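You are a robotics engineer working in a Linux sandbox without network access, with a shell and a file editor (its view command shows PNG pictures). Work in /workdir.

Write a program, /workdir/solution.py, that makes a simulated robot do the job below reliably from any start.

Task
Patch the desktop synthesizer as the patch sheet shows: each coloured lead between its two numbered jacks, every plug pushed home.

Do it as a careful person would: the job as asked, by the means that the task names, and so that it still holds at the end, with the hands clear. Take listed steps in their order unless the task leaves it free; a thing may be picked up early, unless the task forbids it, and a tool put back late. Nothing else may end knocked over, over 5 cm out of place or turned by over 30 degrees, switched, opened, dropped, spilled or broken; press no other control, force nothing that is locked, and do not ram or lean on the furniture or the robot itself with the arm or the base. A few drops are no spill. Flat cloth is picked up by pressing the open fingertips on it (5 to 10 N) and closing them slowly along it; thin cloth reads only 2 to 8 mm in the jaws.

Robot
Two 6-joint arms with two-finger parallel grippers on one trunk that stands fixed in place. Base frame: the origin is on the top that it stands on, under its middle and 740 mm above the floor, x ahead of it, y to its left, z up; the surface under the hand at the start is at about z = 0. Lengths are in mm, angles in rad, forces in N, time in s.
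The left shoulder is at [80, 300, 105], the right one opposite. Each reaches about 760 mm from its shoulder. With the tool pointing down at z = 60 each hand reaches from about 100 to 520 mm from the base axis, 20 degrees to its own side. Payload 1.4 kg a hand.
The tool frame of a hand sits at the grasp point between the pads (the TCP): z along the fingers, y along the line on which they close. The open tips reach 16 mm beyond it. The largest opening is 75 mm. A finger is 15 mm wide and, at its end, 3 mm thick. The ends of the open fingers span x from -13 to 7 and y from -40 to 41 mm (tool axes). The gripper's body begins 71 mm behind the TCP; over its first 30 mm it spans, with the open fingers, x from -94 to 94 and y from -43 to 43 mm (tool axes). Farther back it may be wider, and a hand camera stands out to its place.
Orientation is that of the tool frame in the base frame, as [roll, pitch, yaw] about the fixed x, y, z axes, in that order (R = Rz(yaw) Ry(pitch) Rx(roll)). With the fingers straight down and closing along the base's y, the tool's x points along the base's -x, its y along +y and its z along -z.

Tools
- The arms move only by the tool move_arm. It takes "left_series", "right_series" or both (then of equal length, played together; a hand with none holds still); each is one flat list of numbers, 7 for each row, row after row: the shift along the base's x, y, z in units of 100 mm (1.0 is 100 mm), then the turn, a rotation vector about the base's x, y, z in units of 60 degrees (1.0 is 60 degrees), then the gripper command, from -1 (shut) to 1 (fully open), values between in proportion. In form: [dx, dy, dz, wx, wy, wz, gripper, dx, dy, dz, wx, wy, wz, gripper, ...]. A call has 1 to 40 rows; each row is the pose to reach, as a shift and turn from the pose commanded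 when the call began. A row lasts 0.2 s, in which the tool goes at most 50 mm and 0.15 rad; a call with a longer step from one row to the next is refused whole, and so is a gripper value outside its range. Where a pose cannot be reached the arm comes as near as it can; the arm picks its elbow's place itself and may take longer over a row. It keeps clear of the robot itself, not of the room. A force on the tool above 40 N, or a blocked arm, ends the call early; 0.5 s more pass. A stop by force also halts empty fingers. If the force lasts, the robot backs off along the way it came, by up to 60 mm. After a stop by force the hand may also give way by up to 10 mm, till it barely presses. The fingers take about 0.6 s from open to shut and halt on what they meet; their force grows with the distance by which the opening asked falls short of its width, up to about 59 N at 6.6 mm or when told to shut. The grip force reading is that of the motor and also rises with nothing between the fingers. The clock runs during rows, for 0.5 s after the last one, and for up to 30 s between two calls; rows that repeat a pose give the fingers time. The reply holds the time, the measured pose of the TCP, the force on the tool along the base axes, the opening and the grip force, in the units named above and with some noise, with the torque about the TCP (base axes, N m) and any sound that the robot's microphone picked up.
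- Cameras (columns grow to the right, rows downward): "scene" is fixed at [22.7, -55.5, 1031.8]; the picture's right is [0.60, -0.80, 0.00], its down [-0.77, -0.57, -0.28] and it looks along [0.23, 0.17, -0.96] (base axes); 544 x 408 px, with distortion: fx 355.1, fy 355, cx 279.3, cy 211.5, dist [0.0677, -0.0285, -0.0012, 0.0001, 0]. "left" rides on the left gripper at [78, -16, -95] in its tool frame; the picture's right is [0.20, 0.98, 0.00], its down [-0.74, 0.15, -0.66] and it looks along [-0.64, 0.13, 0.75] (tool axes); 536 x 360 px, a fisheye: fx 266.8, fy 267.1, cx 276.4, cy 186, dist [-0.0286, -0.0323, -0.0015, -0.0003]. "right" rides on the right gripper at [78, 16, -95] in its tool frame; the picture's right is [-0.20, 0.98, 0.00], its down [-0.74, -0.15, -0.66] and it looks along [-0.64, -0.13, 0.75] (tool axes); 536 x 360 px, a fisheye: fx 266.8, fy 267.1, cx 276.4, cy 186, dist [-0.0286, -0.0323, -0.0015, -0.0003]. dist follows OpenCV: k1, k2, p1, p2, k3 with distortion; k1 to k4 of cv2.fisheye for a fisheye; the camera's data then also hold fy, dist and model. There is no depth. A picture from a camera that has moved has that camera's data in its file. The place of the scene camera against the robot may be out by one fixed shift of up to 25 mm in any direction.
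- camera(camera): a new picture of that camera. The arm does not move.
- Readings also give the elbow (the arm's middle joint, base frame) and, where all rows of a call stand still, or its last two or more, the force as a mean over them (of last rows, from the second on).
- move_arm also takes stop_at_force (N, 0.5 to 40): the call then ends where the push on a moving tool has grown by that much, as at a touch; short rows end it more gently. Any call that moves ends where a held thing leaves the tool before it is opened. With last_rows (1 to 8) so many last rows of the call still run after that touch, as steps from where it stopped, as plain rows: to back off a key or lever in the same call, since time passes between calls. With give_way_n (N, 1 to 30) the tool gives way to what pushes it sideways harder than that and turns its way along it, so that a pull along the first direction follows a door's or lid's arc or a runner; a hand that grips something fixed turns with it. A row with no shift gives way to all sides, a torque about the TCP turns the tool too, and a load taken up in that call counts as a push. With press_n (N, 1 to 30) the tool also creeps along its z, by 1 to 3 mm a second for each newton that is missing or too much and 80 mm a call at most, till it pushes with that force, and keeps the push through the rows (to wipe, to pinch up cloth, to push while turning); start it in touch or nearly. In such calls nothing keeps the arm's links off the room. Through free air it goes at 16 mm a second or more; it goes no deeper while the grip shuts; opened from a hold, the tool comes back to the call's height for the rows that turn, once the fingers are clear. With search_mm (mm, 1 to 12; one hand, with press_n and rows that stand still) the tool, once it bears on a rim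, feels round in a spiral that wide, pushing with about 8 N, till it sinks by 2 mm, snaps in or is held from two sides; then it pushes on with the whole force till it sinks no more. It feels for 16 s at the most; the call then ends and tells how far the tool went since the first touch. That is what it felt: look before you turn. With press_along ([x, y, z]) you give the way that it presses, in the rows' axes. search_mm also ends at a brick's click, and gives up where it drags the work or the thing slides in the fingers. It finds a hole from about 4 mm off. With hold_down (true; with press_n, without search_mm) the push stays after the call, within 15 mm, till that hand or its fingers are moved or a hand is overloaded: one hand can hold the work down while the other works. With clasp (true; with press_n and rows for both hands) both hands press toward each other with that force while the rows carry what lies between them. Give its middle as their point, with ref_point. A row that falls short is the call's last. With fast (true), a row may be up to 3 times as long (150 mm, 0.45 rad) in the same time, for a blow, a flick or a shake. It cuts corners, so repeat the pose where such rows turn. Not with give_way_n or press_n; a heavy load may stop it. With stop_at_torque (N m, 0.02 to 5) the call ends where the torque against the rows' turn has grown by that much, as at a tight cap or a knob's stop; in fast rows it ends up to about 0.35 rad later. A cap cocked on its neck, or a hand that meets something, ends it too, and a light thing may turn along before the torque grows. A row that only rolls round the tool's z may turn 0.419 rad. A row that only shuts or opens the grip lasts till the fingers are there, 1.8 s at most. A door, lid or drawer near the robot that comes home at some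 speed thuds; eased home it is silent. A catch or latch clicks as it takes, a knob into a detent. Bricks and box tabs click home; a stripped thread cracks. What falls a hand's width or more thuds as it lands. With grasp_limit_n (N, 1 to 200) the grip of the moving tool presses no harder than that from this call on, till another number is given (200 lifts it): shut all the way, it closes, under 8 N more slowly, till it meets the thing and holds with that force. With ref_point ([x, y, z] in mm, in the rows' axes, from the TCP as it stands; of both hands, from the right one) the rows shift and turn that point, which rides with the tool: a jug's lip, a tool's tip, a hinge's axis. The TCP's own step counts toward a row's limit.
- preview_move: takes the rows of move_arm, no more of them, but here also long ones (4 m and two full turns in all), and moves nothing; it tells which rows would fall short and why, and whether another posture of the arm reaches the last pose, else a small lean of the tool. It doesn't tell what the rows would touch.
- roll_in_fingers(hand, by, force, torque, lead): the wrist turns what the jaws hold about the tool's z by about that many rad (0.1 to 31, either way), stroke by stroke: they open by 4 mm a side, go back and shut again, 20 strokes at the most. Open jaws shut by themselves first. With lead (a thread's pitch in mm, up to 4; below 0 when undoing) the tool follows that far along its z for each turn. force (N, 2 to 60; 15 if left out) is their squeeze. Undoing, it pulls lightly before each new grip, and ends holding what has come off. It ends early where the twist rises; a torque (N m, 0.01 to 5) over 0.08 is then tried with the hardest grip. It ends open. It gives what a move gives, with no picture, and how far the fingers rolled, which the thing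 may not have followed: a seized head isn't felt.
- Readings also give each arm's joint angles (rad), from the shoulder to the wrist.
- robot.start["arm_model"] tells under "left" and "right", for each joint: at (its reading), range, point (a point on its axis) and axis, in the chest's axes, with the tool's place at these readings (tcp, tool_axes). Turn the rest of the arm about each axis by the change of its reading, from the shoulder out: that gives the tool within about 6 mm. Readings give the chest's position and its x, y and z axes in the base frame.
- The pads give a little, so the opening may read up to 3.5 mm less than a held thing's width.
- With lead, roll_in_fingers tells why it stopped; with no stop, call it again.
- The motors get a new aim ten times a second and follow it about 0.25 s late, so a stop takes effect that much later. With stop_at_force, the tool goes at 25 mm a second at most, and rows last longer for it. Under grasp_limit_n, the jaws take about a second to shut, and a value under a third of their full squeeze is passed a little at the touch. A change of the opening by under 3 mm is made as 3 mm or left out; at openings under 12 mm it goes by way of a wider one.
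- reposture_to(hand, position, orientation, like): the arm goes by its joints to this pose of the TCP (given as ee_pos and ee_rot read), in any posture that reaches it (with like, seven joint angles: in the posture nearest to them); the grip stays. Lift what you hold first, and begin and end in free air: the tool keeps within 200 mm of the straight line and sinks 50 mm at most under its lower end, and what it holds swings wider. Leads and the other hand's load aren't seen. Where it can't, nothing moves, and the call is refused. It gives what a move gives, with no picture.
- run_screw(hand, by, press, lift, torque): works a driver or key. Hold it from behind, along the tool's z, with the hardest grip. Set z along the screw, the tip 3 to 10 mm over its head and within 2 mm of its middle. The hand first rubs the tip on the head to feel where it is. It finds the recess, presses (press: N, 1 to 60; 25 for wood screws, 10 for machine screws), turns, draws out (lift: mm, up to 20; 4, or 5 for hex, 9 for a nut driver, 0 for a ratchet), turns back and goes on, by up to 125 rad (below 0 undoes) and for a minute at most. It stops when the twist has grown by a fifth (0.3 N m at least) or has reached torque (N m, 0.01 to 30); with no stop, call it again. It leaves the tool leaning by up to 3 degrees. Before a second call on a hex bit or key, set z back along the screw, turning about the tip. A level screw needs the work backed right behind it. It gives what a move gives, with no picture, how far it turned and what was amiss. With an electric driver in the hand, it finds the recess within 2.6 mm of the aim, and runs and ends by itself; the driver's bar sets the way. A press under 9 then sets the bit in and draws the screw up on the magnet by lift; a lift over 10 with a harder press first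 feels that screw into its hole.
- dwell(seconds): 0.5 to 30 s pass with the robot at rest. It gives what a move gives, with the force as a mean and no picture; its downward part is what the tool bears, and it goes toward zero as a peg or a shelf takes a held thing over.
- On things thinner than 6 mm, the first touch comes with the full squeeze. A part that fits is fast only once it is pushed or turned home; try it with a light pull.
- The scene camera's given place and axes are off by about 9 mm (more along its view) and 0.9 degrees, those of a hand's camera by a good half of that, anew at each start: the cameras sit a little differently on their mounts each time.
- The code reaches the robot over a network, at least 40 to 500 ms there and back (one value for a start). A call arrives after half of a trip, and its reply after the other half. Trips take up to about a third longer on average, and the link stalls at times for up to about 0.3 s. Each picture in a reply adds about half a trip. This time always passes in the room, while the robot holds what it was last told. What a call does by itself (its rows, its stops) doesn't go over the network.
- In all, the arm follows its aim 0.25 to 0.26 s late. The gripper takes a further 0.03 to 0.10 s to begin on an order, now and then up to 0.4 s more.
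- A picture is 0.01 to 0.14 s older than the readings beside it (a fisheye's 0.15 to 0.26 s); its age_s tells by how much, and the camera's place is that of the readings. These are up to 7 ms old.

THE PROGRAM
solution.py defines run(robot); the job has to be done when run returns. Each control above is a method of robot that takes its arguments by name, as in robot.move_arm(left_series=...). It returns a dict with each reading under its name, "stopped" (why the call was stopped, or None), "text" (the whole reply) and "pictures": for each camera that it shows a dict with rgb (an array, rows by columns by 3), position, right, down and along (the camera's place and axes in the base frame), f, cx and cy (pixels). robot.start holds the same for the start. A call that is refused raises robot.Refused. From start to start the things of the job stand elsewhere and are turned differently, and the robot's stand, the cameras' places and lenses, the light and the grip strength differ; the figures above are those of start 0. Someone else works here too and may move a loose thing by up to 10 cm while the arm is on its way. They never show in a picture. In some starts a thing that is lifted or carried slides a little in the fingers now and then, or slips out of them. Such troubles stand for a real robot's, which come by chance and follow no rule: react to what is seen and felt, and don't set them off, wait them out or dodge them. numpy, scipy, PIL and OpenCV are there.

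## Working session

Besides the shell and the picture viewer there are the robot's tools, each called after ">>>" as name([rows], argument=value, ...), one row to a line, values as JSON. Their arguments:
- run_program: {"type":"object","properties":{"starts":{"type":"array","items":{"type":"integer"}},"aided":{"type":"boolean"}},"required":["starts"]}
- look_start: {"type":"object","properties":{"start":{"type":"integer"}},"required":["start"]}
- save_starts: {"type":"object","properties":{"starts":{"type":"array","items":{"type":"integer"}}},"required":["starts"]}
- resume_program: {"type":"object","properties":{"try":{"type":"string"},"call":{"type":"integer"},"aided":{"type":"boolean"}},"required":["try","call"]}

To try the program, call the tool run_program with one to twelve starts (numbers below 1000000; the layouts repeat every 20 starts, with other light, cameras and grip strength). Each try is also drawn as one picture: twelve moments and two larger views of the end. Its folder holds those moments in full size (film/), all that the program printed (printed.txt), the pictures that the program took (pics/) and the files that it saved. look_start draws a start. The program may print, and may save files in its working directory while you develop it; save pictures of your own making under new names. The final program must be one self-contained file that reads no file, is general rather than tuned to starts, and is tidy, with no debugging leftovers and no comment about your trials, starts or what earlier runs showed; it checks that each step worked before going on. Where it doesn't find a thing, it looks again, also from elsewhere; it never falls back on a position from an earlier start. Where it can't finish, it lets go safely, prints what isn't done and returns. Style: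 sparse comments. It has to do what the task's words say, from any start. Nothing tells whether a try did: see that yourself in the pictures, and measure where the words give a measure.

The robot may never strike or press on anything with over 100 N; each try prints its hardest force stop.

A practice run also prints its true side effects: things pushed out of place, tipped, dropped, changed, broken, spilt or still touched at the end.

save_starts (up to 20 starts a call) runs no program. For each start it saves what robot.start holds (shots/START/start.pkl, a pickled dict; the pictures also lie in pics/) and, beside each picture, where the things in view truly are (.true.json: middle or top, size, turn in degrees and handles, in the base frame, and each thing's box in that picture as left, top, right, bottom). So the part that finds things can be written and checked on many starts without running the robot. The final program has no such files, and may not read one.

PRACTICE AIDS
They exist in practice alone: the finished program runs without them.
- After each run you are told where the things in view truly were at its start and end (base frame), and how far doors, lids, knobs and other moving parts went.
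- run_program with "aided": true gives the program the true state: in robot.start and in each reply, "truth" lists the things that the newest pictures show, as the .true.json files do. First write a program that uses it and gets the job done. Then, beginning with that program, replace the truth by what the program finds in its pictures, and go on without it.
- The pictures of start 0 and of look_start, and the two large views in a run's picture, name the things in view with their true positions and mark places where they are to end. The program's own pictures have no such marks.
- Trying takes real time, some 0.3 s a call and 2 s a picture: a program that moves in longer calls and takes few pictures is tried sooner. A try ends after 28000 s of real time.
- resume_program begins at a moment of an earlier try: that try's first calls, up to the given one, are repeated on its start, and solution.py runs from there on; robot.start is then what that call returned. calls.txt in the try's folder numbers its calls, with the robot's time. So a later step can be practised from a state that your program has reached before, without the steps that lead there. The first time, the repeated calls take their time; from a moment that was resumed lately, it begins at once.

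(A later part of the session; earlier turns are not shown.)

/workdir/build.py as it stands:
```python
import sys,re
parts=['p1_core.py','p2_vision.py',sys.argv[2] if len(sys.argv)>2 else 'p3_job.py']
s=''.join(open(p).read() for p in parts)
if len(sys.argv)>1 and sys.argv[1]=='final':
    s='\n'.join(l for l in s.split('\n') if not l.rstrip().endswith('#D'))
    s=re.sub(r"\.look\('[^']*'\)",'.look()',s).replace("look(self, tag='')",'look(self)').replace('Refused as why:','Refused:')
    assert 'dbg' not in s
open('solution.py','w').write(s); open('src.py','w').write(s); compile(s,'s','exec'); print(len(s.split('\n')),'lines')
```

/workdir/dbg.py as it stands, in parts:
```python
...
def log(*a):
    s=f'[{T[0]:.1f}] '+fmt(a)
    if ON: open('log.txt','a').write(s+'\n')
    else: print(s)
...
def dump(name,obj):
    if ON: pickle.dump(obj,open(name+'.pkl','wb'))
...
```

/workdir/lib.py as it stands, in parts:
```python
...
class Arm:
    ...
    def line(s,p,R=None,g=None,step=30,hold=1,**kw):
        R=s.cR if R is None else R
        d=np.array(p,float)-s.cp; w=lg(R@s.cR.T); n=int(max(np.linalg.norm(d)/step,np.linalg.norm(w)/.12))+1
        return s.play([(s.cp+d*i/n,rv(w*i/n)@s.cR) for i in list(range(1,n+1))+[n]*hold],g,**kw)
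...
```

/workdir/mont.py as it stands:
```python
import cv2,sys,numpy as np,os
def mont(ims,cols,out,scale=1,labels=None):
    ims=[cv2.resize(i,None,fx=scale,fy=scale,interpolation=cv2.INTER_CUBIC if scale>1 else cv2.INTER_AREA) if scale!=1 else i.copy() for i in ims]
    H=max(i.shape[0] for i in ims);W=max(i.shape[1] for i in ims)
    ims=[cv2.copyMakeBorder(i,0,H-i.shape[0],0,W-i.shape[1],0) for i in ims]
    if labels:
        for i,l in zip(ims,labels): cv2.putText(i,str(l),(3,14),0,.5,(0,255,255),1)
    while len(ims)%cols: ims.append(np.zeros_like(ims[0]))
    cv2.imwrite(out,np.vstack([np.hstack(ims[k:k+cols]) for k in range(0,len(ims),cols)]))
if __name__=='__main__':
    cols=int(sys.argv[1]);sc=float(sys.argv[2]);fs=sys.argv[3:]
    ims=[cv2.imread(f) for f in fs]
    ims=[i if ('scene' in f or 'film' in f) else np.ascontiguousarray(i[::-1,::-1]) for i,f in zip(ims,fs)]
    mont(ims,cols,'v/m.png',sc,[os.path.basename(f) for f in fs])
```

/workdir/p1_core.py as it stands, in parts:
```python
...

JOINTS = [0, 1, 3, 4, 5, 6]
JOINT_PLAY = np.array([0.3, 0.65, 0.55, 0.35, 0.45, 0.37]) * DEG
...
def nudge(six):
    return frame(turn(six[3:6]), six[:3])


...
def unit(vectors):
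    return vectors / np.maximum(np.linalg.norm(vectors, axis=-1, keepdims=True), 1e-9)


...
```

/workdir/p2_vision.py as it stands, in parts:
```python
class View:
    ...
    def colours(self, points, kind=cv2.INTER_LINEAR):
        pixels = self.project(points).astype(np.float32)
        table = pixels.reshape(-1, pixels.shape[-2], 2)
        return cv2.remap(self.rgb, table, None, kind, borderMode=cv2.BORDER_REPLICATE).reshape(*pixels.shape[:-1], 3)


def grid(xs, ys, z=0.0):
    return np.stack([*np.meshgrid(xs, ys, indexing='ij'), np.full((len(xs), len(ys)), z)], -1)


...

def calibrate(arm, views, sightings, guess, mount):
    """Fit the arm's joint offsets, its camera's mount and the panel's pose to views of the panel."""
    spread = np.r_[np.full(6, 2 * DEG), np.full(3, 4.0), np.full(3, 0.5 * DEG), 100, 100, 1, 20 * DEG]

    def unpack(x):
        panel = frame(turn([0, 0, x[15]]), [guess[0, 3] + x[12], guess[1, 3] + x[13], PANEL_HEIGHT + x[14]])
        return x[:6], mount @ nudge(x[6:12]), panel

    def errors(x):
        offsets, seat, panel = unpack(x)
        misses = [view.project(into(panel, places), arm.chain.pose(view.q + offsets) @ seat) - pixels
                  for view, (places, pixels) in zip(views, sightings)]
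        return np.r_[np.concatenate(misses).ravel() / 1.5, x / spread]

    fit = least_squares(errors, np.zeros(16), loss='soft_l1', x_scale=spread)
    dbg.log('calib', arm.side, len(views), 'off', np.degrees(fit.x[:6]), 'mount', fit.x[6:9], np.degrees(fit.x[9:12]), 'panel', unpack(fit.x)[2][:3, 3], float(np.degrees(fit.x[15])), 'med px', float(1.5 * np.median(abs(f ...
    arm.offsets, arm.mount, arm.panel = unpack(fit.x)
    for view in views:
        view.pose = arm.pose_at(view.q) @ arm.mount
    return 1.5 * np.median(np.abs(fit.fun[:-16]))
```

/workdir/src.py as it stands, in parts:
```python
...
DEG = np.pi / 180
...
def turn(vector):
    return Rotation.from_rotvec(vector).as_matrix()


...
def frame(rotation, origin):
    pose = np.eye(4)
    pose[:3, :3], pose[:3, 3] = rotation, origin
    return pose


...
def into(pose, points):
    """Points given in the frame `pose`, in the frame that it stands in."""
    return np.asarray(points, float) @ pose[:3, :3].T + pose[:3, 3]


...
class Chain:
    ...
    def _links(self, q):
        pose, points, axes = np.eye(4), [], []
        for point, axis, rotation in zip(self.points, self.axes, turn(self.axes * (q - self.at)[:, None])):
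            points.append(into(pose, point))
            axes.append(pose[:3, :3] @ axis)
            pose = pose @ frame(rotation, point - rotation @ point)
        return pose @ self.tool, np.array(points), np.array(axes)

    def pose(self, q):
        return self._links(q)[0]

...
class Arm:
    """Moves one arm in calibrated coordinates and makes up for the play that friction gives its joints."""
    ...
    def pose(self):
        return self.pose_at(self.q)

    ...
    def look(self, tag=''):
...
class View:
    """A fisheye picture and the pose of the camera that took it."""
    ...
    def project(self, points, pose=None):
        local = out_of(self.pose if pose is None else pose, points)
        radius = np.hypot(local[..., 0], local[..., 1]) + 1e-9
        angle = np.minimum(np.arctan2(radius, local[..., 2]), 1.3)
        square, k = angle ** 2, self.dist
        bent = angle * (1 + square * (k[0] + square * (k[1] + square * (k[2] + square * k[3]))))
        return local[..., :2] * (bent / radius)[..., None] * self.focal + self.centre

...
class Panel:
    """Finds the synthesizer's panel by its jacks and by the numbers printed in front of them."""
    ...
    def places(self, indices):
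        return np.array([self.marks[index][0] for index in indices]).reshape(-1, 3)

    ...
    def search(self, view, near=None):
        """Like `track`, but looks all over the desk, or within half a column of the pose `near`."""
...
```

>>> run_program(starts=[0,2,3,8,10,13])

```text
start 0: the program ran to its end; ended at 80 s after 48 calls; force stops 0; side effects: none; picture: runs/012_start0/film.png
truly, at the start (base frame, mm): red patch lead middle [424.0, 465.0, 11.0]; red patch plug middle [260.0, 475.0, 15.0], turned 90.0 degrees; red patch plug middle [335.0, 449.0, 15.0], turned 90.0 degrees; yellow patch lead middle [424.0, 407.0, 11.0]; yellow patch plug middle [260.0, 417.0, 15.0], turned 90.0 degrees; yellow patch plug middle [335.0, 391.0, 15.0], turned 90.0 degrees; green patch lead middle [424.0, 349.0, 11.0]; green patch plug middle [260.0, 359.0, 15.0], turned 90.0 degrees; green patch plug middle [335.0, 333.0, 15.0], turned 90.0 degrees; blue patch lead middle [424.0, 291.0, 11.0]; blue patch plug middle [260.0, 301.0, 15.0], turned 90.0 degrees; blue patch plug middle [335.0, 275.0, 15.0], turned 90.0 degrees; orange patch lead middle [424.0, -195.0, 11.0]; orange patch plug middle [260.0, -185.0, 15.0], turned 90.0 degrees; orange patch plug middle [335.0, -211.0, 15.0], turned 90.0 degrees; purple patch lead middle [424.0, -265.0, 11.0]
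truly, at the end (base frame, mm): red patch lead middle [424.0, 465.0, 11.0]; red patch plug middle [260.0, 475.0, 15.0], turned 90.0 degrees; red patch plug middle [335.0, 449.0, 15.0], turned 90.0 degrees; yellow patch lead middle [424.0, 407.0, 11.0]; yellow patch plug middle [260.0, 417.0, 15.0], turned 90.0 degrees; yellow patch plug middle [335.0, 391.0, 15.0], turned 90.0 degrees; green patch lead middle [424.0, 349.0, 11.0]; green patch plug middle [260.0, 359.0, 15.0], turned 90.0 degrees; green patch plug middle [335.0, 333.0, 15.0], turned 90.0 degrees; blue patch lead middle [424.0, 291.0, 11.0]; blue patch plug middle [260.0, 301.0, 15.0], turned 90.0 degrees; blue patch plug middle [335.0, 275.0, 15.0], turned 90.0 degrees; orange patch lead middle [424.0, -195.0, 11.0]; orange patch plug middle [260.0, -185.0, 15.0], turned 90.0 degrees; orange patch plug middle [335.0, -211.0, 15.0], turned 90.0 degrees; purple patch lead middle [424.0, -265.0, 11.0]

start 2: the program ran to its end; ended at 76 s after 46 calls; force stops 0; side effects: none; picture: runs/012_start2/film.png
truly, at the start (base frame, mm): red patch lead middle [367.0, 516.0, 11.0]; red patch plug middle [203.0, 524.0, 15.0], turned 91.0 degrees; red patch plug middle [278.0, 499.0, 15.0], turned 91.0 degrees; yellow patch lead middle [368.0, 458.0, 11.0]; yellow patch plug middle [204.0, 466.0, 15.0], turned 91.0 degrees; yellow patch plug middle [279.0, 441.0, 15.0], turned 91.0 degrees; green patch lead middle [369.0, 400.0, 11.0]; green patch plug middle [204.0, 408.0, 15.0], turned 91.0 degrees; green patch plug middle [280.0, 383.0, 15.0], turned 91.0 degrees; blue patch lead middle [369.0, 343.0, 11.0]; blue patch plug middle [205.0, 350.0, 15.0], turned 91.0 degrees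; blue patch plug middle [281.0, 325.0, 15.0], turned 91.0 degrees; orange patch lead middle [374.0, -145.0, 11.0]; orange patch plug middle [210.0, -135.0, 15.0], turned 90.0 degrees; orange patch plug middle [285.0, -161.0, 15.0], turned 90.0 degrees; purple patch lead middle [374.0, -215.0, 11.0]
truly, at the end (base frame, mm): red patch lead middle [367.0, 516.0, 11.0]; red patch plug middle [203.0, 524.0, 15.0], turned 91.0 degrees; red patch plug middle [278.0, 499.0, 15.0], turned 91.0 degrees; yellow patch lead middle [368.0, 458.0, 11.0]; yellow patch plug middle [204.0, 466.0, 15.0], turned 91.0 degrees; yellow patch plug middle [279.0, 441.0, 15.0], turned 91.0 degrees; green patch lead middle [369.0, 400.0, 11.0]; green patch plug middle [204.0, 408.0, 15.0], turned 91.0 degrees; green patch plug middle [280.0, 383.0, 15.0], turned 91.0 degrees; blue patch lead middle [369.0, 343.0, 11.0]; blue patch plug middle [205.0, 350.0, 15.0], turned 91.0 degrees; blue patch plug middle [281.0, 325.0, 15.0], turned 91.0 degrees; orange patch lead middle [374.0, -145.0, 11.0]; orange patch plug middle [210.0, -135.0, 15.0], turned 90.0 degrees; orange patch plug middle [285.0, -161.0, 15.0], turned 90.0 degrees; purple patch lead middle [374.0, -215.0, 11.0]

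start 3: the program ran to its end; ended at 100 s after 52 calls; force stops 0; side effects: none; picture: runs/012_start3/film.png
truly, at the start (base frame, mm): red patch lead middle [374.0, 365.0, 11.0]; red patch plug middle [210.0, 375.0, 15.0], turned 90.0 degrees; red patch plug middle [285.0, 349.0, 15.0], turned 90.0 degrees; yellow patch lead middle [374.0, 307.0, 11.0]; yellow patch plug middle [210.0, 317.0, 15.0], turned 90.0 degrees; yellow patch plug middle [285.0, 291.0, 15.0], turned 90.0 degrees; green patch lead middle [374.0, 249.0, 11.0]; green patch plug middle [210.0, 259.0, 15.0], turned 90.0 degrees; green patch plug middle [285.0, 233.0, 15.0], turned 90.0 degrees; blue patch lead middle [374.0, 191.0, 11.0]; blue patch plug middle [210.0, 201.0, 15.0], turned 90.0 degrees; blue patch plug middle [285.0, 175.0, 15.0], turned 90.0 degrees; orange patch lead middle [374.0, -295.0, 11.0]; orange patch plug middle [210.0, -285.0, 15.0], turned 90.0 degrees; orange patch plug middle [285.0, -311.0, 15.0], turned 90.0 degrees; purple patch lead middle [374.0, -365.0, 11.0]
truly, at the end (base frame, mm): red patch lead middle [374.0, 365.0, 11.0]; red patch plug middle [210.0, 375.0, 15.0], turned 90.0 degrees; red patch plug middle [285.0, 349.0, 15.0], turned 90.0 degrees; yellow patch lead middle [374.0, 307.0, 11.0]; yellow patch plug middle [210.0, 317.0, 15.0], turned 90.0 degrees; yellow patch plug middle [285.0, 291.0, 15.0], turned 90.0 degrees; green patch lead middle [374.0, 249.0, 11.0]; green patch plug middle [210.0, 259.0, 15.0], turned 90.0 degrees; green patch plug middle [285.0, 233.0, 15.0], turned 90.0 degrees; blue patch lead middle [374.0, 191.0, 11.0]; blue patch plug middle [210.0, 201.0, 15.0], turned 90.0 degrees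; blue patch plug middle [285.0, 175.0, 15.0], turned 90.0 degrees; orange patch lead middle [374.0, -295.0, 11.0]; orange patch plug middle [210.0, -285.0, 15.0], turned 90.0 degrees; orange patch plug middle [285.0, -311.0, 15.0], turned 90.0 degrees; purple patch lead middle [374.0, -365.0, 11.0]

start 8: the program ran to its end; ended at 92 s after 52 calls; force stops 0; side effects: none; picture: runs/012_start8/film.png
truly, at the start (base frame, mm): red patch lead middle [374.0, 415.0, 11.0]; red patch plug middle [210.0, 425.0, 15.0], turned 90.0 degrees; red patch plug middle [285.0, 399.0, 15.0], turned 90.0 degrees; yellow patch lead middle [374.0, 357.0, 11.0]; yellow patch plug middle [210.0, 367.0, 15.0], turned 90.0 degrees; yellow patch plug middle [285.0, 341.0, 15.0], turned 90.0 degrees; green patch lead middle [374.0, 299.0, 11.0]; green patch plug middle [210.0, 309.0, 15.0], turned 90.0 degrees; green patch plug middle [285.0, 283.0, 15.0], turned 90.0 degrees; blue patch lead middle [374.0, 241.0, 11.0]; blue patch plug middle [210.0, 251.0, 15.0], turned 90.0 degrees; blue patch plug middle [285.0, 225.0, 15.0], turned 90.0 degrees; orange patch lead middle [374.0, -245.0, 11.0]; orange patch plug middle [210.0, -235.0, 15.0], turned 90.0 degrees; orange patch plug middle [285.0, -261.0, 15.0], turned 90.0 degrees; purple patch lead middle [374.0, -315.0, 11.0]
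truly, at the end (base frame, mm): red patch lead middle [374.0, 415.0, 11.0]; red patch plug middle [210.0, 425.0, 15.0], turned 90.0 degrees; red patch plug middle [285.0, 399.0, 15.0], turned 90.0 degrees; yellow patch lead middle [374.0, 357.0, 11.0]; yellow patch plug middle [210.0, 367.0, 15.0], turned 90.0 degrees; yellow patch plug middle [285.0, 341.0, 15.0], turned 90.0 degrees; green patch lead middle [374.0, 299.0, 11.0]; green patch plug middle [210.0, 309.0, 15.0], turned 90.0 degrees; green patch plug middle [285.0, 283.0, 15.0], turned 90.0 degrees; blue patch lead middle [374.0, 241.0, 11.0]; blue patch plug middle [210.0, 251.0, 15.0], turned 90.0 degrees; blue patch plug middle [285.0, 225.0, 15.0], turned 90.0 degrees; orange patch lead middle [374.0, -245.0, 11.0]; orange patch plug middle [210.0, -235.0, 15.0], turned 90.0 degrees; orange patch plug middle [285.0, -261.0, 15.0], turned 90.0 degrees; purple patch lead middle [374.0, -315.0, 11.0]

start 10: the program ran to its end; ended at 72 s after 46 calls; force stops 0; side effects: none; picture: runs/012_start10/film.png
truly, at the start (base frame, mm): red patch lead middle [374.0, 315.0, 11.0]; red patch plug middle [210.0, 325.0, 15.0], turned 90.0 degrees; red patch plug middle [285.0, 299.0, 15.0], turned 90.0 degrees; yellow patch lead middle [374.0, 257.0, 11.0]; yellow patch plug middle [210.0, 267.0, 15.0], turned 90.0 degrees; yellow patch plug middle [285.0, 241.0, 15.0], turned 90.0 degrees; green patch lead middle [374.0, 199.0, 11.0]; green patch plug middle [210.0, 209.0, 15.0], turned 90.0 degrees; green patch plug middle [285.0, 183.0, 15.0], turned 90.0 degrees; blue patch lead middle [374.0, 141.0, 11.0]; blue patch plug middle [210.0, 151.0, 15.0], turned 90.0 degrees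; blue patch plug middle [285.0, 125.0, 15.0], turned 90.0 degrees; orange patch lead middle [374.0, -345.0, 11.0]; orange patch plug middle [210.0, -335.0, 15.0], turned 90.0 degrees; orange patch plug middle [285.0, -361.0, 15.0], turned 90.0 degrees; purple patch lead middle [374.0, -415.0, 11.0]
truly, at the end (base frame, mm): red patch lead middle [374.0, 315.0, 11.0]; red patch plug middle [210.0, 325.0, 15.0], turned 90.0 degrees; red patch plug middle [285.0, 299.0, 15.0], turned 90.0 degrees; yellow patch lead middle [374.0, 257.0, 11.0]; yellow patch plug middle [210.0, 267.0, 15.0], turned 90.0 degrees; yellow patch plug middle [285.0, 241.0, 15.0], turned 90.0 degrees; green patch lead middle [374.0, 199.0, 11.0]; green patch plug middle [210.0, 209.0, 15.0], turned 90.0 degrees; green patch plug middle [285.0, 183.0, 15.0], turned 90.0 degrees; blue patch lead middle [374.0, 141.0, 11.0]; blue patch plug middle [210.0, 151.0, 15.0], turned 90.0 degrees; blue patch plug middle [285.0, 125.0, 15.0], turned 90.0 degrees; orange patch lead middle [374.0, -345.0, 11.0]; orange patch plug middle [210.0, -335.0, 15.0], turned 90.0 degrees; orange patch plug middle [285.0, -361.0, 15.0], turned 90.0 degrees; purple patch lead middle [374.0, -415.0, 11.0]

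start 13: the program ran to its end; ended at 91 s after 50 calls; force stops 0; side effects: none; picture: runs/012_start13/film.png
truly, at the start (base frame, mm): red patch lead middle [374.0, 515.0, 11.0]; red patch plug middle [210.0, 525.0, 15.0], turned 90.0 degrees; red patch plug middle [285.0, 499.0, 15.0], turned 90.0 degrees; yellow patch lead middle [374.0, 457.0, 11.0]; yellow patch plug middle [210.0, 467.0, 15.0], turned 90.0 degrees; yellow patch plug middle [285.0, 441.0, 15.0], turned 90.0 degrees; green patch lead middle [374.0, 399.0, 11.0]; green patch plug middle [210.0, 409.0, 15.0], turned 90.0 degrees; green patch plug middle [285.0, 383.0, 15.0], turned 90.0 degrees; blue patch lead middle [374.0, 341.0, 11.0]; blue patch plug middle [210.0, 351.0, 15.0], turned 90.0 degrees; blue patch plug middle [285.0, 325.0, 15.0], turned 90.0 degrees; orange patch lead middle [370.0, -170.0, 11.0]; orange patch plug middle [206.0, -162.0, 15.0], turned 91.0 degrees; orange patch plug middle [281.0, -187.0, 15.0], turned 91.0 degrees; purple patch lead middle [371.0, -240.0, 11.0]
truly, at the end (base frame, mm): red patch lead middle [374.0, 515.0, 11.0]; red patch plug middle [210.0, 525.0, 15.0], turned 90.0 degrees; red patch plug middle [285.0, 499.0, 15.0], turned 90.0 degrees; yellow patch lead middle [374.0, 457.0, 11.0]; yellow patch plug middle [210.0, 467.0, 15.0], turned 90.0 degrees; yellow patch plug middle [285.0, 441.0, 15.0], turned 90.0 degrees; green patch lead middle [374.0, 399.0, 11.0]; green patch plug middle [210.0, 409.0, 15.0], turned 90.0 degrees; green patch plug middle [285.0, 383.0, 15.0], turned 90.0 degrees; blue patch lead middle [374.0, 341.0, 11.0]; blue patch plug middle [210.0, 351.0, 15.0], turned 90.0 degrees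; blue patch plug middle [285.0, 325.0, 15.0], turned 90.0 degrees; orange patch lead middle [370.0, -170.0, 11.0]; orange patch plug middle [206.0, -162.0, 15.0], turned 91.0 degrees; orange patch plug middle [281.0, -187.0, 15.0], turned 91.0 degrees; purple patch lead middle [371.0, -240.0, 11.0]
```

```bash
cd /workdir; for s in 0 2 3 8 10 13; do echo == $s; grep -h "reach\|stopped\|refused\|skip" runs/012_start$s/log.txt | cut -c1-200; grep "calib left" runs/012_start$s/log.txt | tail -1;  grep "calib right" runs/012_start$s/log.txt | tail -1; done
```

```text
== 0
[52.3] skip 110 -45 0
[64.5] skip 110 -10 -10
[34.6] calib left 8 off [-0.   0.8  0.3  1.4 -0.9  0.3] mount [-4.5  3.4 -2.1] [0.6 0.1 0.2] panel [311.7  49.8  51. ] -0.40 med px 0.42
[68.0] calib right 6 off [-0.   0.4  1.1  2.  -1.1  1.7] mount [-1.5  0.8 -6.3] [-0.4  0.4  0.9] panel [307.   54.1  49.4] 0.32 med px 0.34
== 2
[54.1] skip 110 -45 0
[57.1] skip 110 35 20
[60.4] skip 110 -10 -10
[36.4] calib left 8 off [ 0.   1.  -1.1 -2.6 -1.  -1. ] mount [ 4.7 -0.5 12.4] [-0.3 -0.1 -0.1] panel [284.2 100.5  50.6] -0.32 med px 0.54
[64.1] calib right 5 off [ 0.   0.8  0.1 -3.8  1.3 -1.5] mount [1.2 2.2 8.2] [-0.2  0.3  0.1] panel [286.1 102.5  49.8] 0.08 med px 0.31
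== 3
[38.9] calib left 8 off [-0.  -0.2  0.9  0.9 -1.   1.8] mount [ 0.6  2.1 -3.4] [-0.6  0.2  0. ] panel [262.4 -48.7  50.5] 0.11 med px 0.37
[85.7] calib right 8 off [ 0.1  0.3 -0.4 -1.8  4.   2.9] mount [ 4.7 -0.9  4.5] [-0.4  0.1  0.1] panel [284.3 -54.7  50.8] -1.20 med px 0.42
== 8
[36.3] calib left 8 off [ 0.   0.5  0.7  2.2  0.7 -3.4] mount [-2.7 -0.8  3.7] [-0.7 -0.2  0.1] panel [260.4   5.9  50.2] 0.57 med px 0.46
[78.9] calib right 8 off [0.  0.2 1.  0.8 1.8 0.9] mount [ 0.2  3.1 -6.7] [-0.4 -0.5 -0.3] panel [265.5  -3.2  50.5] -0.36 med px 0.34
== 10
[11.6] skip 110 -45 0
[14.6] skip 110 35 20
[17.7] skip 110 -10 -10
[21.4] calib left 5 off [ 0.   1.1 -0.3 -3.  -1.1 -3.2] mount [ 5.6  3.1 10.6] [-0.1  0.1  0.1] panel [281.4 -99.4  49.7] -0.60 med px 0.28
[60.8] calib right 8 off [ 0.   0.8 -0.5 -1.1 -0.5 -1.8] mount [-5.3 -0.4  1.4] [-0.4  0.4  0.4] panel [276.6 -99.   51.6] 0.29 med px 0.60
== 13
[65.6] skip 110 -45 0
[69.2] skip 110 35 20
[72.9] skip 110 -10 -10
[38.8] calib left 8 off [ 0.   0.8 -1.  -1.8  0.7  3.4] mount [ 7.   2.6 -7.3] [-0.1  0.1 -0.2] panel [282.6 100.   51. ] 0.49 med px 0.49
[77.0] calib right 5 off [ 0.1  0.8 -0.2  1.3  2.3 -1.2] mount [-2.9  3.   5.5] [-0.6 -0.1 -0.1] panel [271.3  99.7  49.9] -0.47 med px 0.25
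```

```bash
cd /workdir; cat > z.py <<'E'
from src import *
import pickle
from mont import mont
ims=[]
for s in (0,3,5,8):
  st=pickle.load(open(f'shots/{s}/start.pkl','rb'))
  for side in ('left','right'):
    class R: start=st; camera=lambda camera: st
    a=Arm(R,side,dict(st)); v=a.look()
    for y in (-37.5,37.5):
        P=into(a.pose,[[-3,y,16],[-8,y,16],[2,y,16],[-3,y,0]]); uv=v.project(P); c=np.rint(uv[0]).astype(int)
        im=cv2.resize(v.rgb[c[1]-25:c[1]+25,c[0]-25:c[0]+25,::-1].astype(np.uint8),None,fx=4,fy=4,interpolation=cv2.INTER_CUBIC)
        for u in uv: cv2.circle(im,tuple(((u-c+25.5)*4).astype(int)),2,(0,255,0),-1)
        ims.append(np.ascontiguousarray(im[::-1,::-1]))
mont(ims,8,'v/m.png')
E
python z.py >/dev/null
```

```text
(no output)
```

View /workdir/v/m.png

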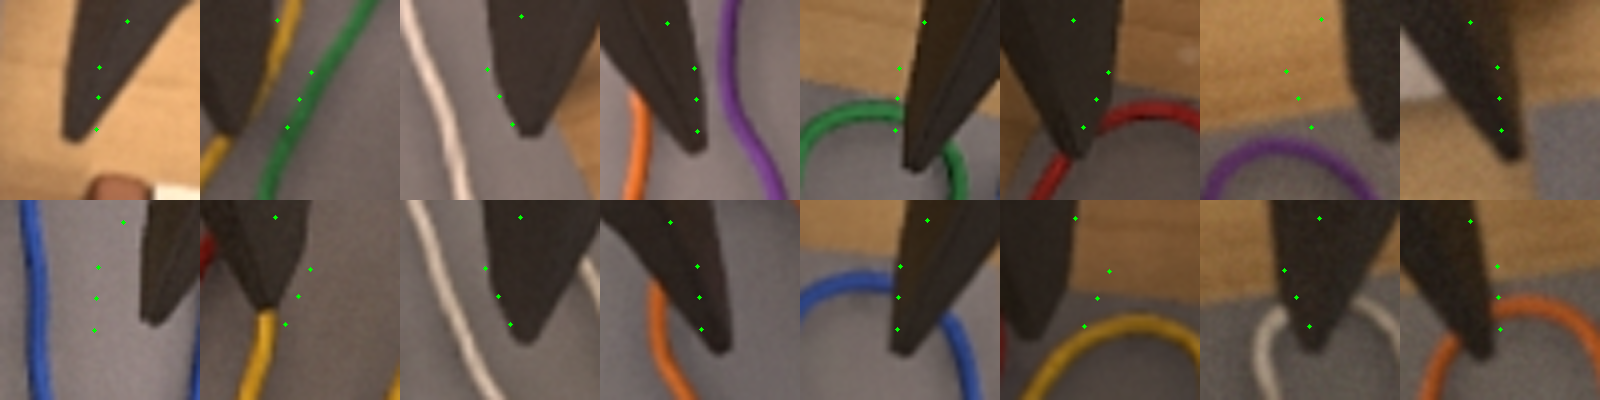

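```bash
cd /workdir; python - <<'E'
s=open('p2_vision.py').read()
s=s.replace("def calibrate(arm,",'''def fingertip_pixels(views, mount):
    """Where the ends of the open fingers show in the picture; they are what stays dark in all views."""
    image = np.max([view.rgb.mean(-1) for view in views], axis=0)
    pixels = []
    for tip in FINGERTIPS:
        middle, behind = views[0].project([tip, tip - [0, 0, 15]], mount)
        fine = np.arange(-32, 32, 0.25)
        table = (middle + np.stack(np.meshgrid(fine, fine), -1)).astype(np.float32)
        cut = cv2.remap(image, table, None, cv2.INTER_CUBIC)
        dark, bright = np.percentile(cut, [4, 55])
        labels, _ = ndimage.label(cut < (dark + bright) / 2)
        finger = table[labels == 1 + np.argmax(np.bincount(labels[labels > 0] - 1, minlength=1))]
        if bright < dark + 25 or not len(finger):
            return None
        reach = finger @ unit(middle - behind)
        pixels.append(finger[reach > reach.max() - 2].mean(0))
    return np.array(pixels)


def calibrate(arm,''')
open('p2_vision.py','w').write(s)
s=open('p1_core.py').read()
s=s.replace("JOINTS = [0","FINGERTIPS = np.array([[3.0, -39.0, 16.0], [3.0, 39.0, 16.0]])\nJOINTS = [0")
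open('p1_core.py','w').write(s)
E
python build.py dev t1.py; cat > z.py <<'E'
from src import *
import pickle
np.set_printoptions(precision=2)
D=[]
for s in range(20):
  st=pickle.load(open(f'shots/{s}/start.pkl','rb'))
  for side in ('left','right'):
    class R: start=st; camera=lambda camera: st
    a=Arm(R,side,dict(st)); v=a.look(); p=fingertip_pixels([v],a.mount)
    if p is None: continue
    def e(x): return (v.project(FINGERTIPS,a.mount@nudge(np.r_[x,0,0,0]))-p).ravel()
    r=least_squares(e,np.zeros(3)); D.append(np.r_[a.outward,a.mount[:3,:3]@r.x,r.fun,a.width])
D=np.array(D)
for sd in (1,-1):
    d=D[D[:,0]==sd]; print('X',len(d),np.median(d,0),np.std(d,0)); print('X',d[:,1:4].T.round(0).tolist())
E
python z.py | grep X
```

```text
511 lines
X 20 [  1.   -18.43   3.15  12.78  -0.29   2.39   0.61  -2.56  75.  ] [0.   7.74 3.48 8.   0.92 6.97 1.64 7.33 0.06]
X [[-2.0, -24.0, -22.0, -19.0, -22.0, -29.0, -17.0, -14.0, -26.0, -24.0, -18.0, -12.0, -14.0, -11.0, 1.0, -27.0, -15.0, -18.0, -26.0, -23.0], [-5.0, 3.0, 8.0, 3.0, -2.0, 3.0, 5.0, 2.0, 4.0, 2.0, 10.0, 2.0, 2.0, 4.0, 0.0, -0.0, 4.0, 6.0, 1.0, 9.0], [0.0, 19.0, 14.0, 6.0, 12.0, 26.0, 9.0, -1.0, 19.0, 18.0, 14.0, 3.0, 0.0, 1.0, -1.0, 19.0, 8.0, 16.0, 14.0, 18.0]]
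X 20 [-1.   -6.89 -0.62  6.35 -0.07 -0.35  0.05  0.33 75.  ] [0.   7.02 3.17 7.03 1.32 5.99 0.76 5.6  0.06]
X [[-0.0, -14.0, -7.0, -7.0, -1.0, 3.0, -0.0, -11.0, -1.0, -19.0, -1.0, -16.0, 1.0, -19.0, -7.0, 1.0, -13.0, -9.0, -2.0, -13.0], [1.0, 3.0, -1.0, 4.0, 0.0, 3.0, -3.0, -3.0, -1.0, -3.0, -5.0, 1.0, -2.0, -11.0, -1.0, 2.0, 1.0, -2.0, -0.0, 1.0], [-2.0, 6.0, 9.0, 6.0, 2.0, -8.0, -5.0, 11.0, -3.0, 17.0, 4.0, 12.0, -4.0, 14.0, 10.0, 5.0, 16.0, 12.0, 9.0, 6.0]]
```

```bash
cd /workdir; cat > off.py <<'E'
from src import *
import pickle,glob,re
import dbg
dbg.log=lambda *a:None
ST=pickle.load(open('/workdir/shots/0/start.pkl','rb'))
def load(run,tags=None,side=None):
    out=[]; lag={}; last={}
    for l in open(f'/workdir/runs/{run}/log.txt'):
        m=re.search(r'mv (.) .*?lag \[(.*?)\]',l)
        if m: last[m[1]]=np.array(m[2].split(),float)
        m=re.search(r'pic (\d+) (.) ?(.*)',l)
        if m and m[2]!='s' and (tags is None or m[3].strip() in tags) and (side is None or side[0]==m[2]):
            d=pickle.load(open(f'/workdir/runs/{run}/d/{int(m[1]):03d}.pkl','rb')); v=View(d['pic'],d['q'],d['pose']); v.d=d; v.n=int(m[1]); v.lag=last.get(m[2]); out.append(v)
    return out
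def arm(side):
    class R: start=ST; camera=lambda camera: ST
    a=Arm(R,side,dict(ST)); a.look(); return a
E
cat > a3.py <<'E'
from off import *
np.set_printoptions(precision=2,suppress=True,linewidth=220)
P=Panel(); sets=[]
for s in (0,2,3,8,10,13):
  for side in ('left','right'):
    V=load(f'012_start{s}',('cal','sheet','mat'),side); a=arm(side); S=[]
    for v in V:
        r=P.search(v,v.d['panel'])
        if r and len(r[1])>=8: S.append((v,P.places(r[1]),r[2]))
    sets.append((s,side,a,S))
pickle.dump([(s,side,[(v.n,pl,px) for v,pl,px in S]) for s,side,a,S in sets],open('sets.pkl','wb'))
def torque(a,q):
    T,pt,ax=a.chain._links(q); g=np.array([0,0,-9.81]); tau=np.zeros(6)
    for j,(c,m) in {1:((pt[1]+pt[2])/2,1.2),2:((pt[2]+pt[3])/2,1.0),3:(pt[4],.4),5:(into(T,[0,0,-100]),.8)}.items():
        for i in range(j+1): tau[i]+=ax[i]@np.cross(c-pt[i],m*g)/1000
    return tau
for model in ('base','flex','lash','gain','scale','flex+lash'):
  out=[];ex=[]
  for s,side,a,S in sets:
    sp=np.r_[np.full(6,2*DEG),np.full(3,4.),np.full(3,.5*DEG),100,100,1,20*DEG,np.full(6,.003),np.full(6,.3*DEG),np.full(6,.02),.03,.03]
    on=np.r_[np.ones(16),np.full(6,'flex' in model),np.full(6,'lash' in model),np.full(6,'gain' in model),np.full(2,'scale' in model)]>0
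    tq=[torque(a,v.q) for v,_,_ in S]; g=S[-1][0].d['panel']
    def err(y):
        x=np.zeros(len(sp)); x[on]=y
        pan=frame(turn([0,0,x[15]]),[g[0,3]+x[12],g[1,3]+x[13],50+x[14]]); m=a.mount@nudge(x[6:12])
        e=[v.project(into(pan,pl*[1+x[34],1+x[35],1]),a.chain.pose(v.q+x[:6]+x[16:22]*t+x[22:28]*np.sign(v.lag)+x[28:34]*(v.q-a.chain.at))@m)-px for (v,pl,px),t in zip(S,tq)]
        return np.r_[np.concatenate(e).ravel()/1.0,y/sp[on]]
    r=least_squares(err,np.zeros(on.sum()),loss='soft_l1',x_scale=sp[on]); out.append(np.median(abs(r.fun[:-on.sum()]))); ex.append(r.x[16:]/sp[on][16:])
  print(model,np.array(out),np.mean(out).round(2)); 
  if model!='base': print('   ',np.mean(ex,0),np.std(ex,0))
E
time python a3.py
```

```text
base [0.46 0.28 0.59 0.3  0.36 0.36 0.37 0.32 0.2  0.52 0.42 0.28] 0.37
flex [0.39 0.22 0.31 0.21 0.28 0.26 0.31 0.28 0.16 0.46 0.34 0.24] 0.29
    [ 0.    0.74  1.86  0.61 -0.08 -0.  ] [0.   0.58 1.37 0.85 0.46 0.02]
lash [0.19 0.18 0.4  0.15 0.28 0.32 0.28 0.25 0.1  0.41 0.29 0.16] 0.25
    [-0.46 -0.29 -0.12 -0.18 -0.19  0.08] [0.29 0.3  0.19 0.24 0.51 0.15]
gain [0.39 0.22 0.33 0.14 0.29 0.22 0.32 0.27 0.13 0.52 0.43 0.13] 0.28
    [ 0.14  0.06 -0.33 -0.35  0.4   0.06] [0.16 0.39 0.36 0.32 0.46 0.19]
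scale [0.44 0.27 0.35 0.24 0.35 0.24 0.37 0.31 0.17 0.6  0.41 0.21] 0.33
    [0.46 0.33] [0.27 0.29]
flex+lash [0.18 0.17 0.23 0.15 0.27 0.27 0.25 0.22 0.09 0.28 0.23 0.16] 0.21
    [ 0.    0.49  1.21  0.52 -0.15  0.   -0.38 -0.33 -0.15 -0.11 -0.08 -0.08] [0.   0.57 1.5  1.21 0.29 0.01 0.25 0.15 0.12 0.21 0.43 0.18]
real	1m14.109s
user	1m10.956s
sys	0m4.790s
```

```bash
cd /workdir; sed -i 's/FINGERTIPS = np.array(\[\[3.0, -39.0, 16.0\], \[3.0, 39.0, 16.0\]\])/FINGERTIPS = np.array([[4.0, -39.3, 16.0], [4.0, 39.3, 16.0]])/' p1_core.py; python build.py dev t1.py; cat > a4.py <<'E'
from off import *
from mont import mont
np.set_printoptions(precision=3,suppress=True,linewidth=220)
P=Panel(); ar=[]; ims=[]; SH=[]
for s,side,S in pickle.load(open('sets.pkl','rb')):
    V={v.n:v for v in load(f'012_start{s}',('cal','sheet','mat'),side)}
    for n,pl,px in S:
        v=V[n]
        r=least_squares(lambda x:(v.project(into(v.d['panel']@nudge(x),pl*[1+x[6],1,1]))-px).ravel(),np.zeros(7),loss='soft_l1',f_scale=.2,x_scale=[1,1,1,.01,.01,.01,.01])
        if len(pl)>13: ar.append(r.x[6])
        pose=v.d['panel']@nudge(r.x)
        if s==3 and n==S[0][0]:
            im=v.colours(into(pose,grid(np.arange(130,-90,-.5),np.arange(210,-210,-.5))))[:,:,::-1].astype(np.uint8).copy()
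            for x in (98,-68): cv2.line(im,(0,int((130-x)*2)),(840,int((130-x)*2)),(0,255,0))
            for y in (190,-190): cv2.line(im,(int((210-y)*2),0),(int((210-y)*2),440),(0,255,0))
            ims.append(im)
        if v.d['tag']=='sheet' or (v.d['tag']=='cal' and n==S[-1][0]): SH.append((s,v,pose))
print(np.median(ar),np.std(ar))
for s,v,pose in SH[:0]+[x for x in SH if x[0]==3]:
    sh=pose@frame(turn([0,-70*DEG,0]),[210,0,-45])
    ims.append(v.colours(into(sh,grid(np.arange(400,-20,-1.),np.arange(260,-260,-1.))))[:,:,::-1].astype(np.uint8).copy())
mont(ims,2,'v/m.png')
E
python a4.py
```

```text
511 lines
0.012516739814967365 0.0030448620048409356
```

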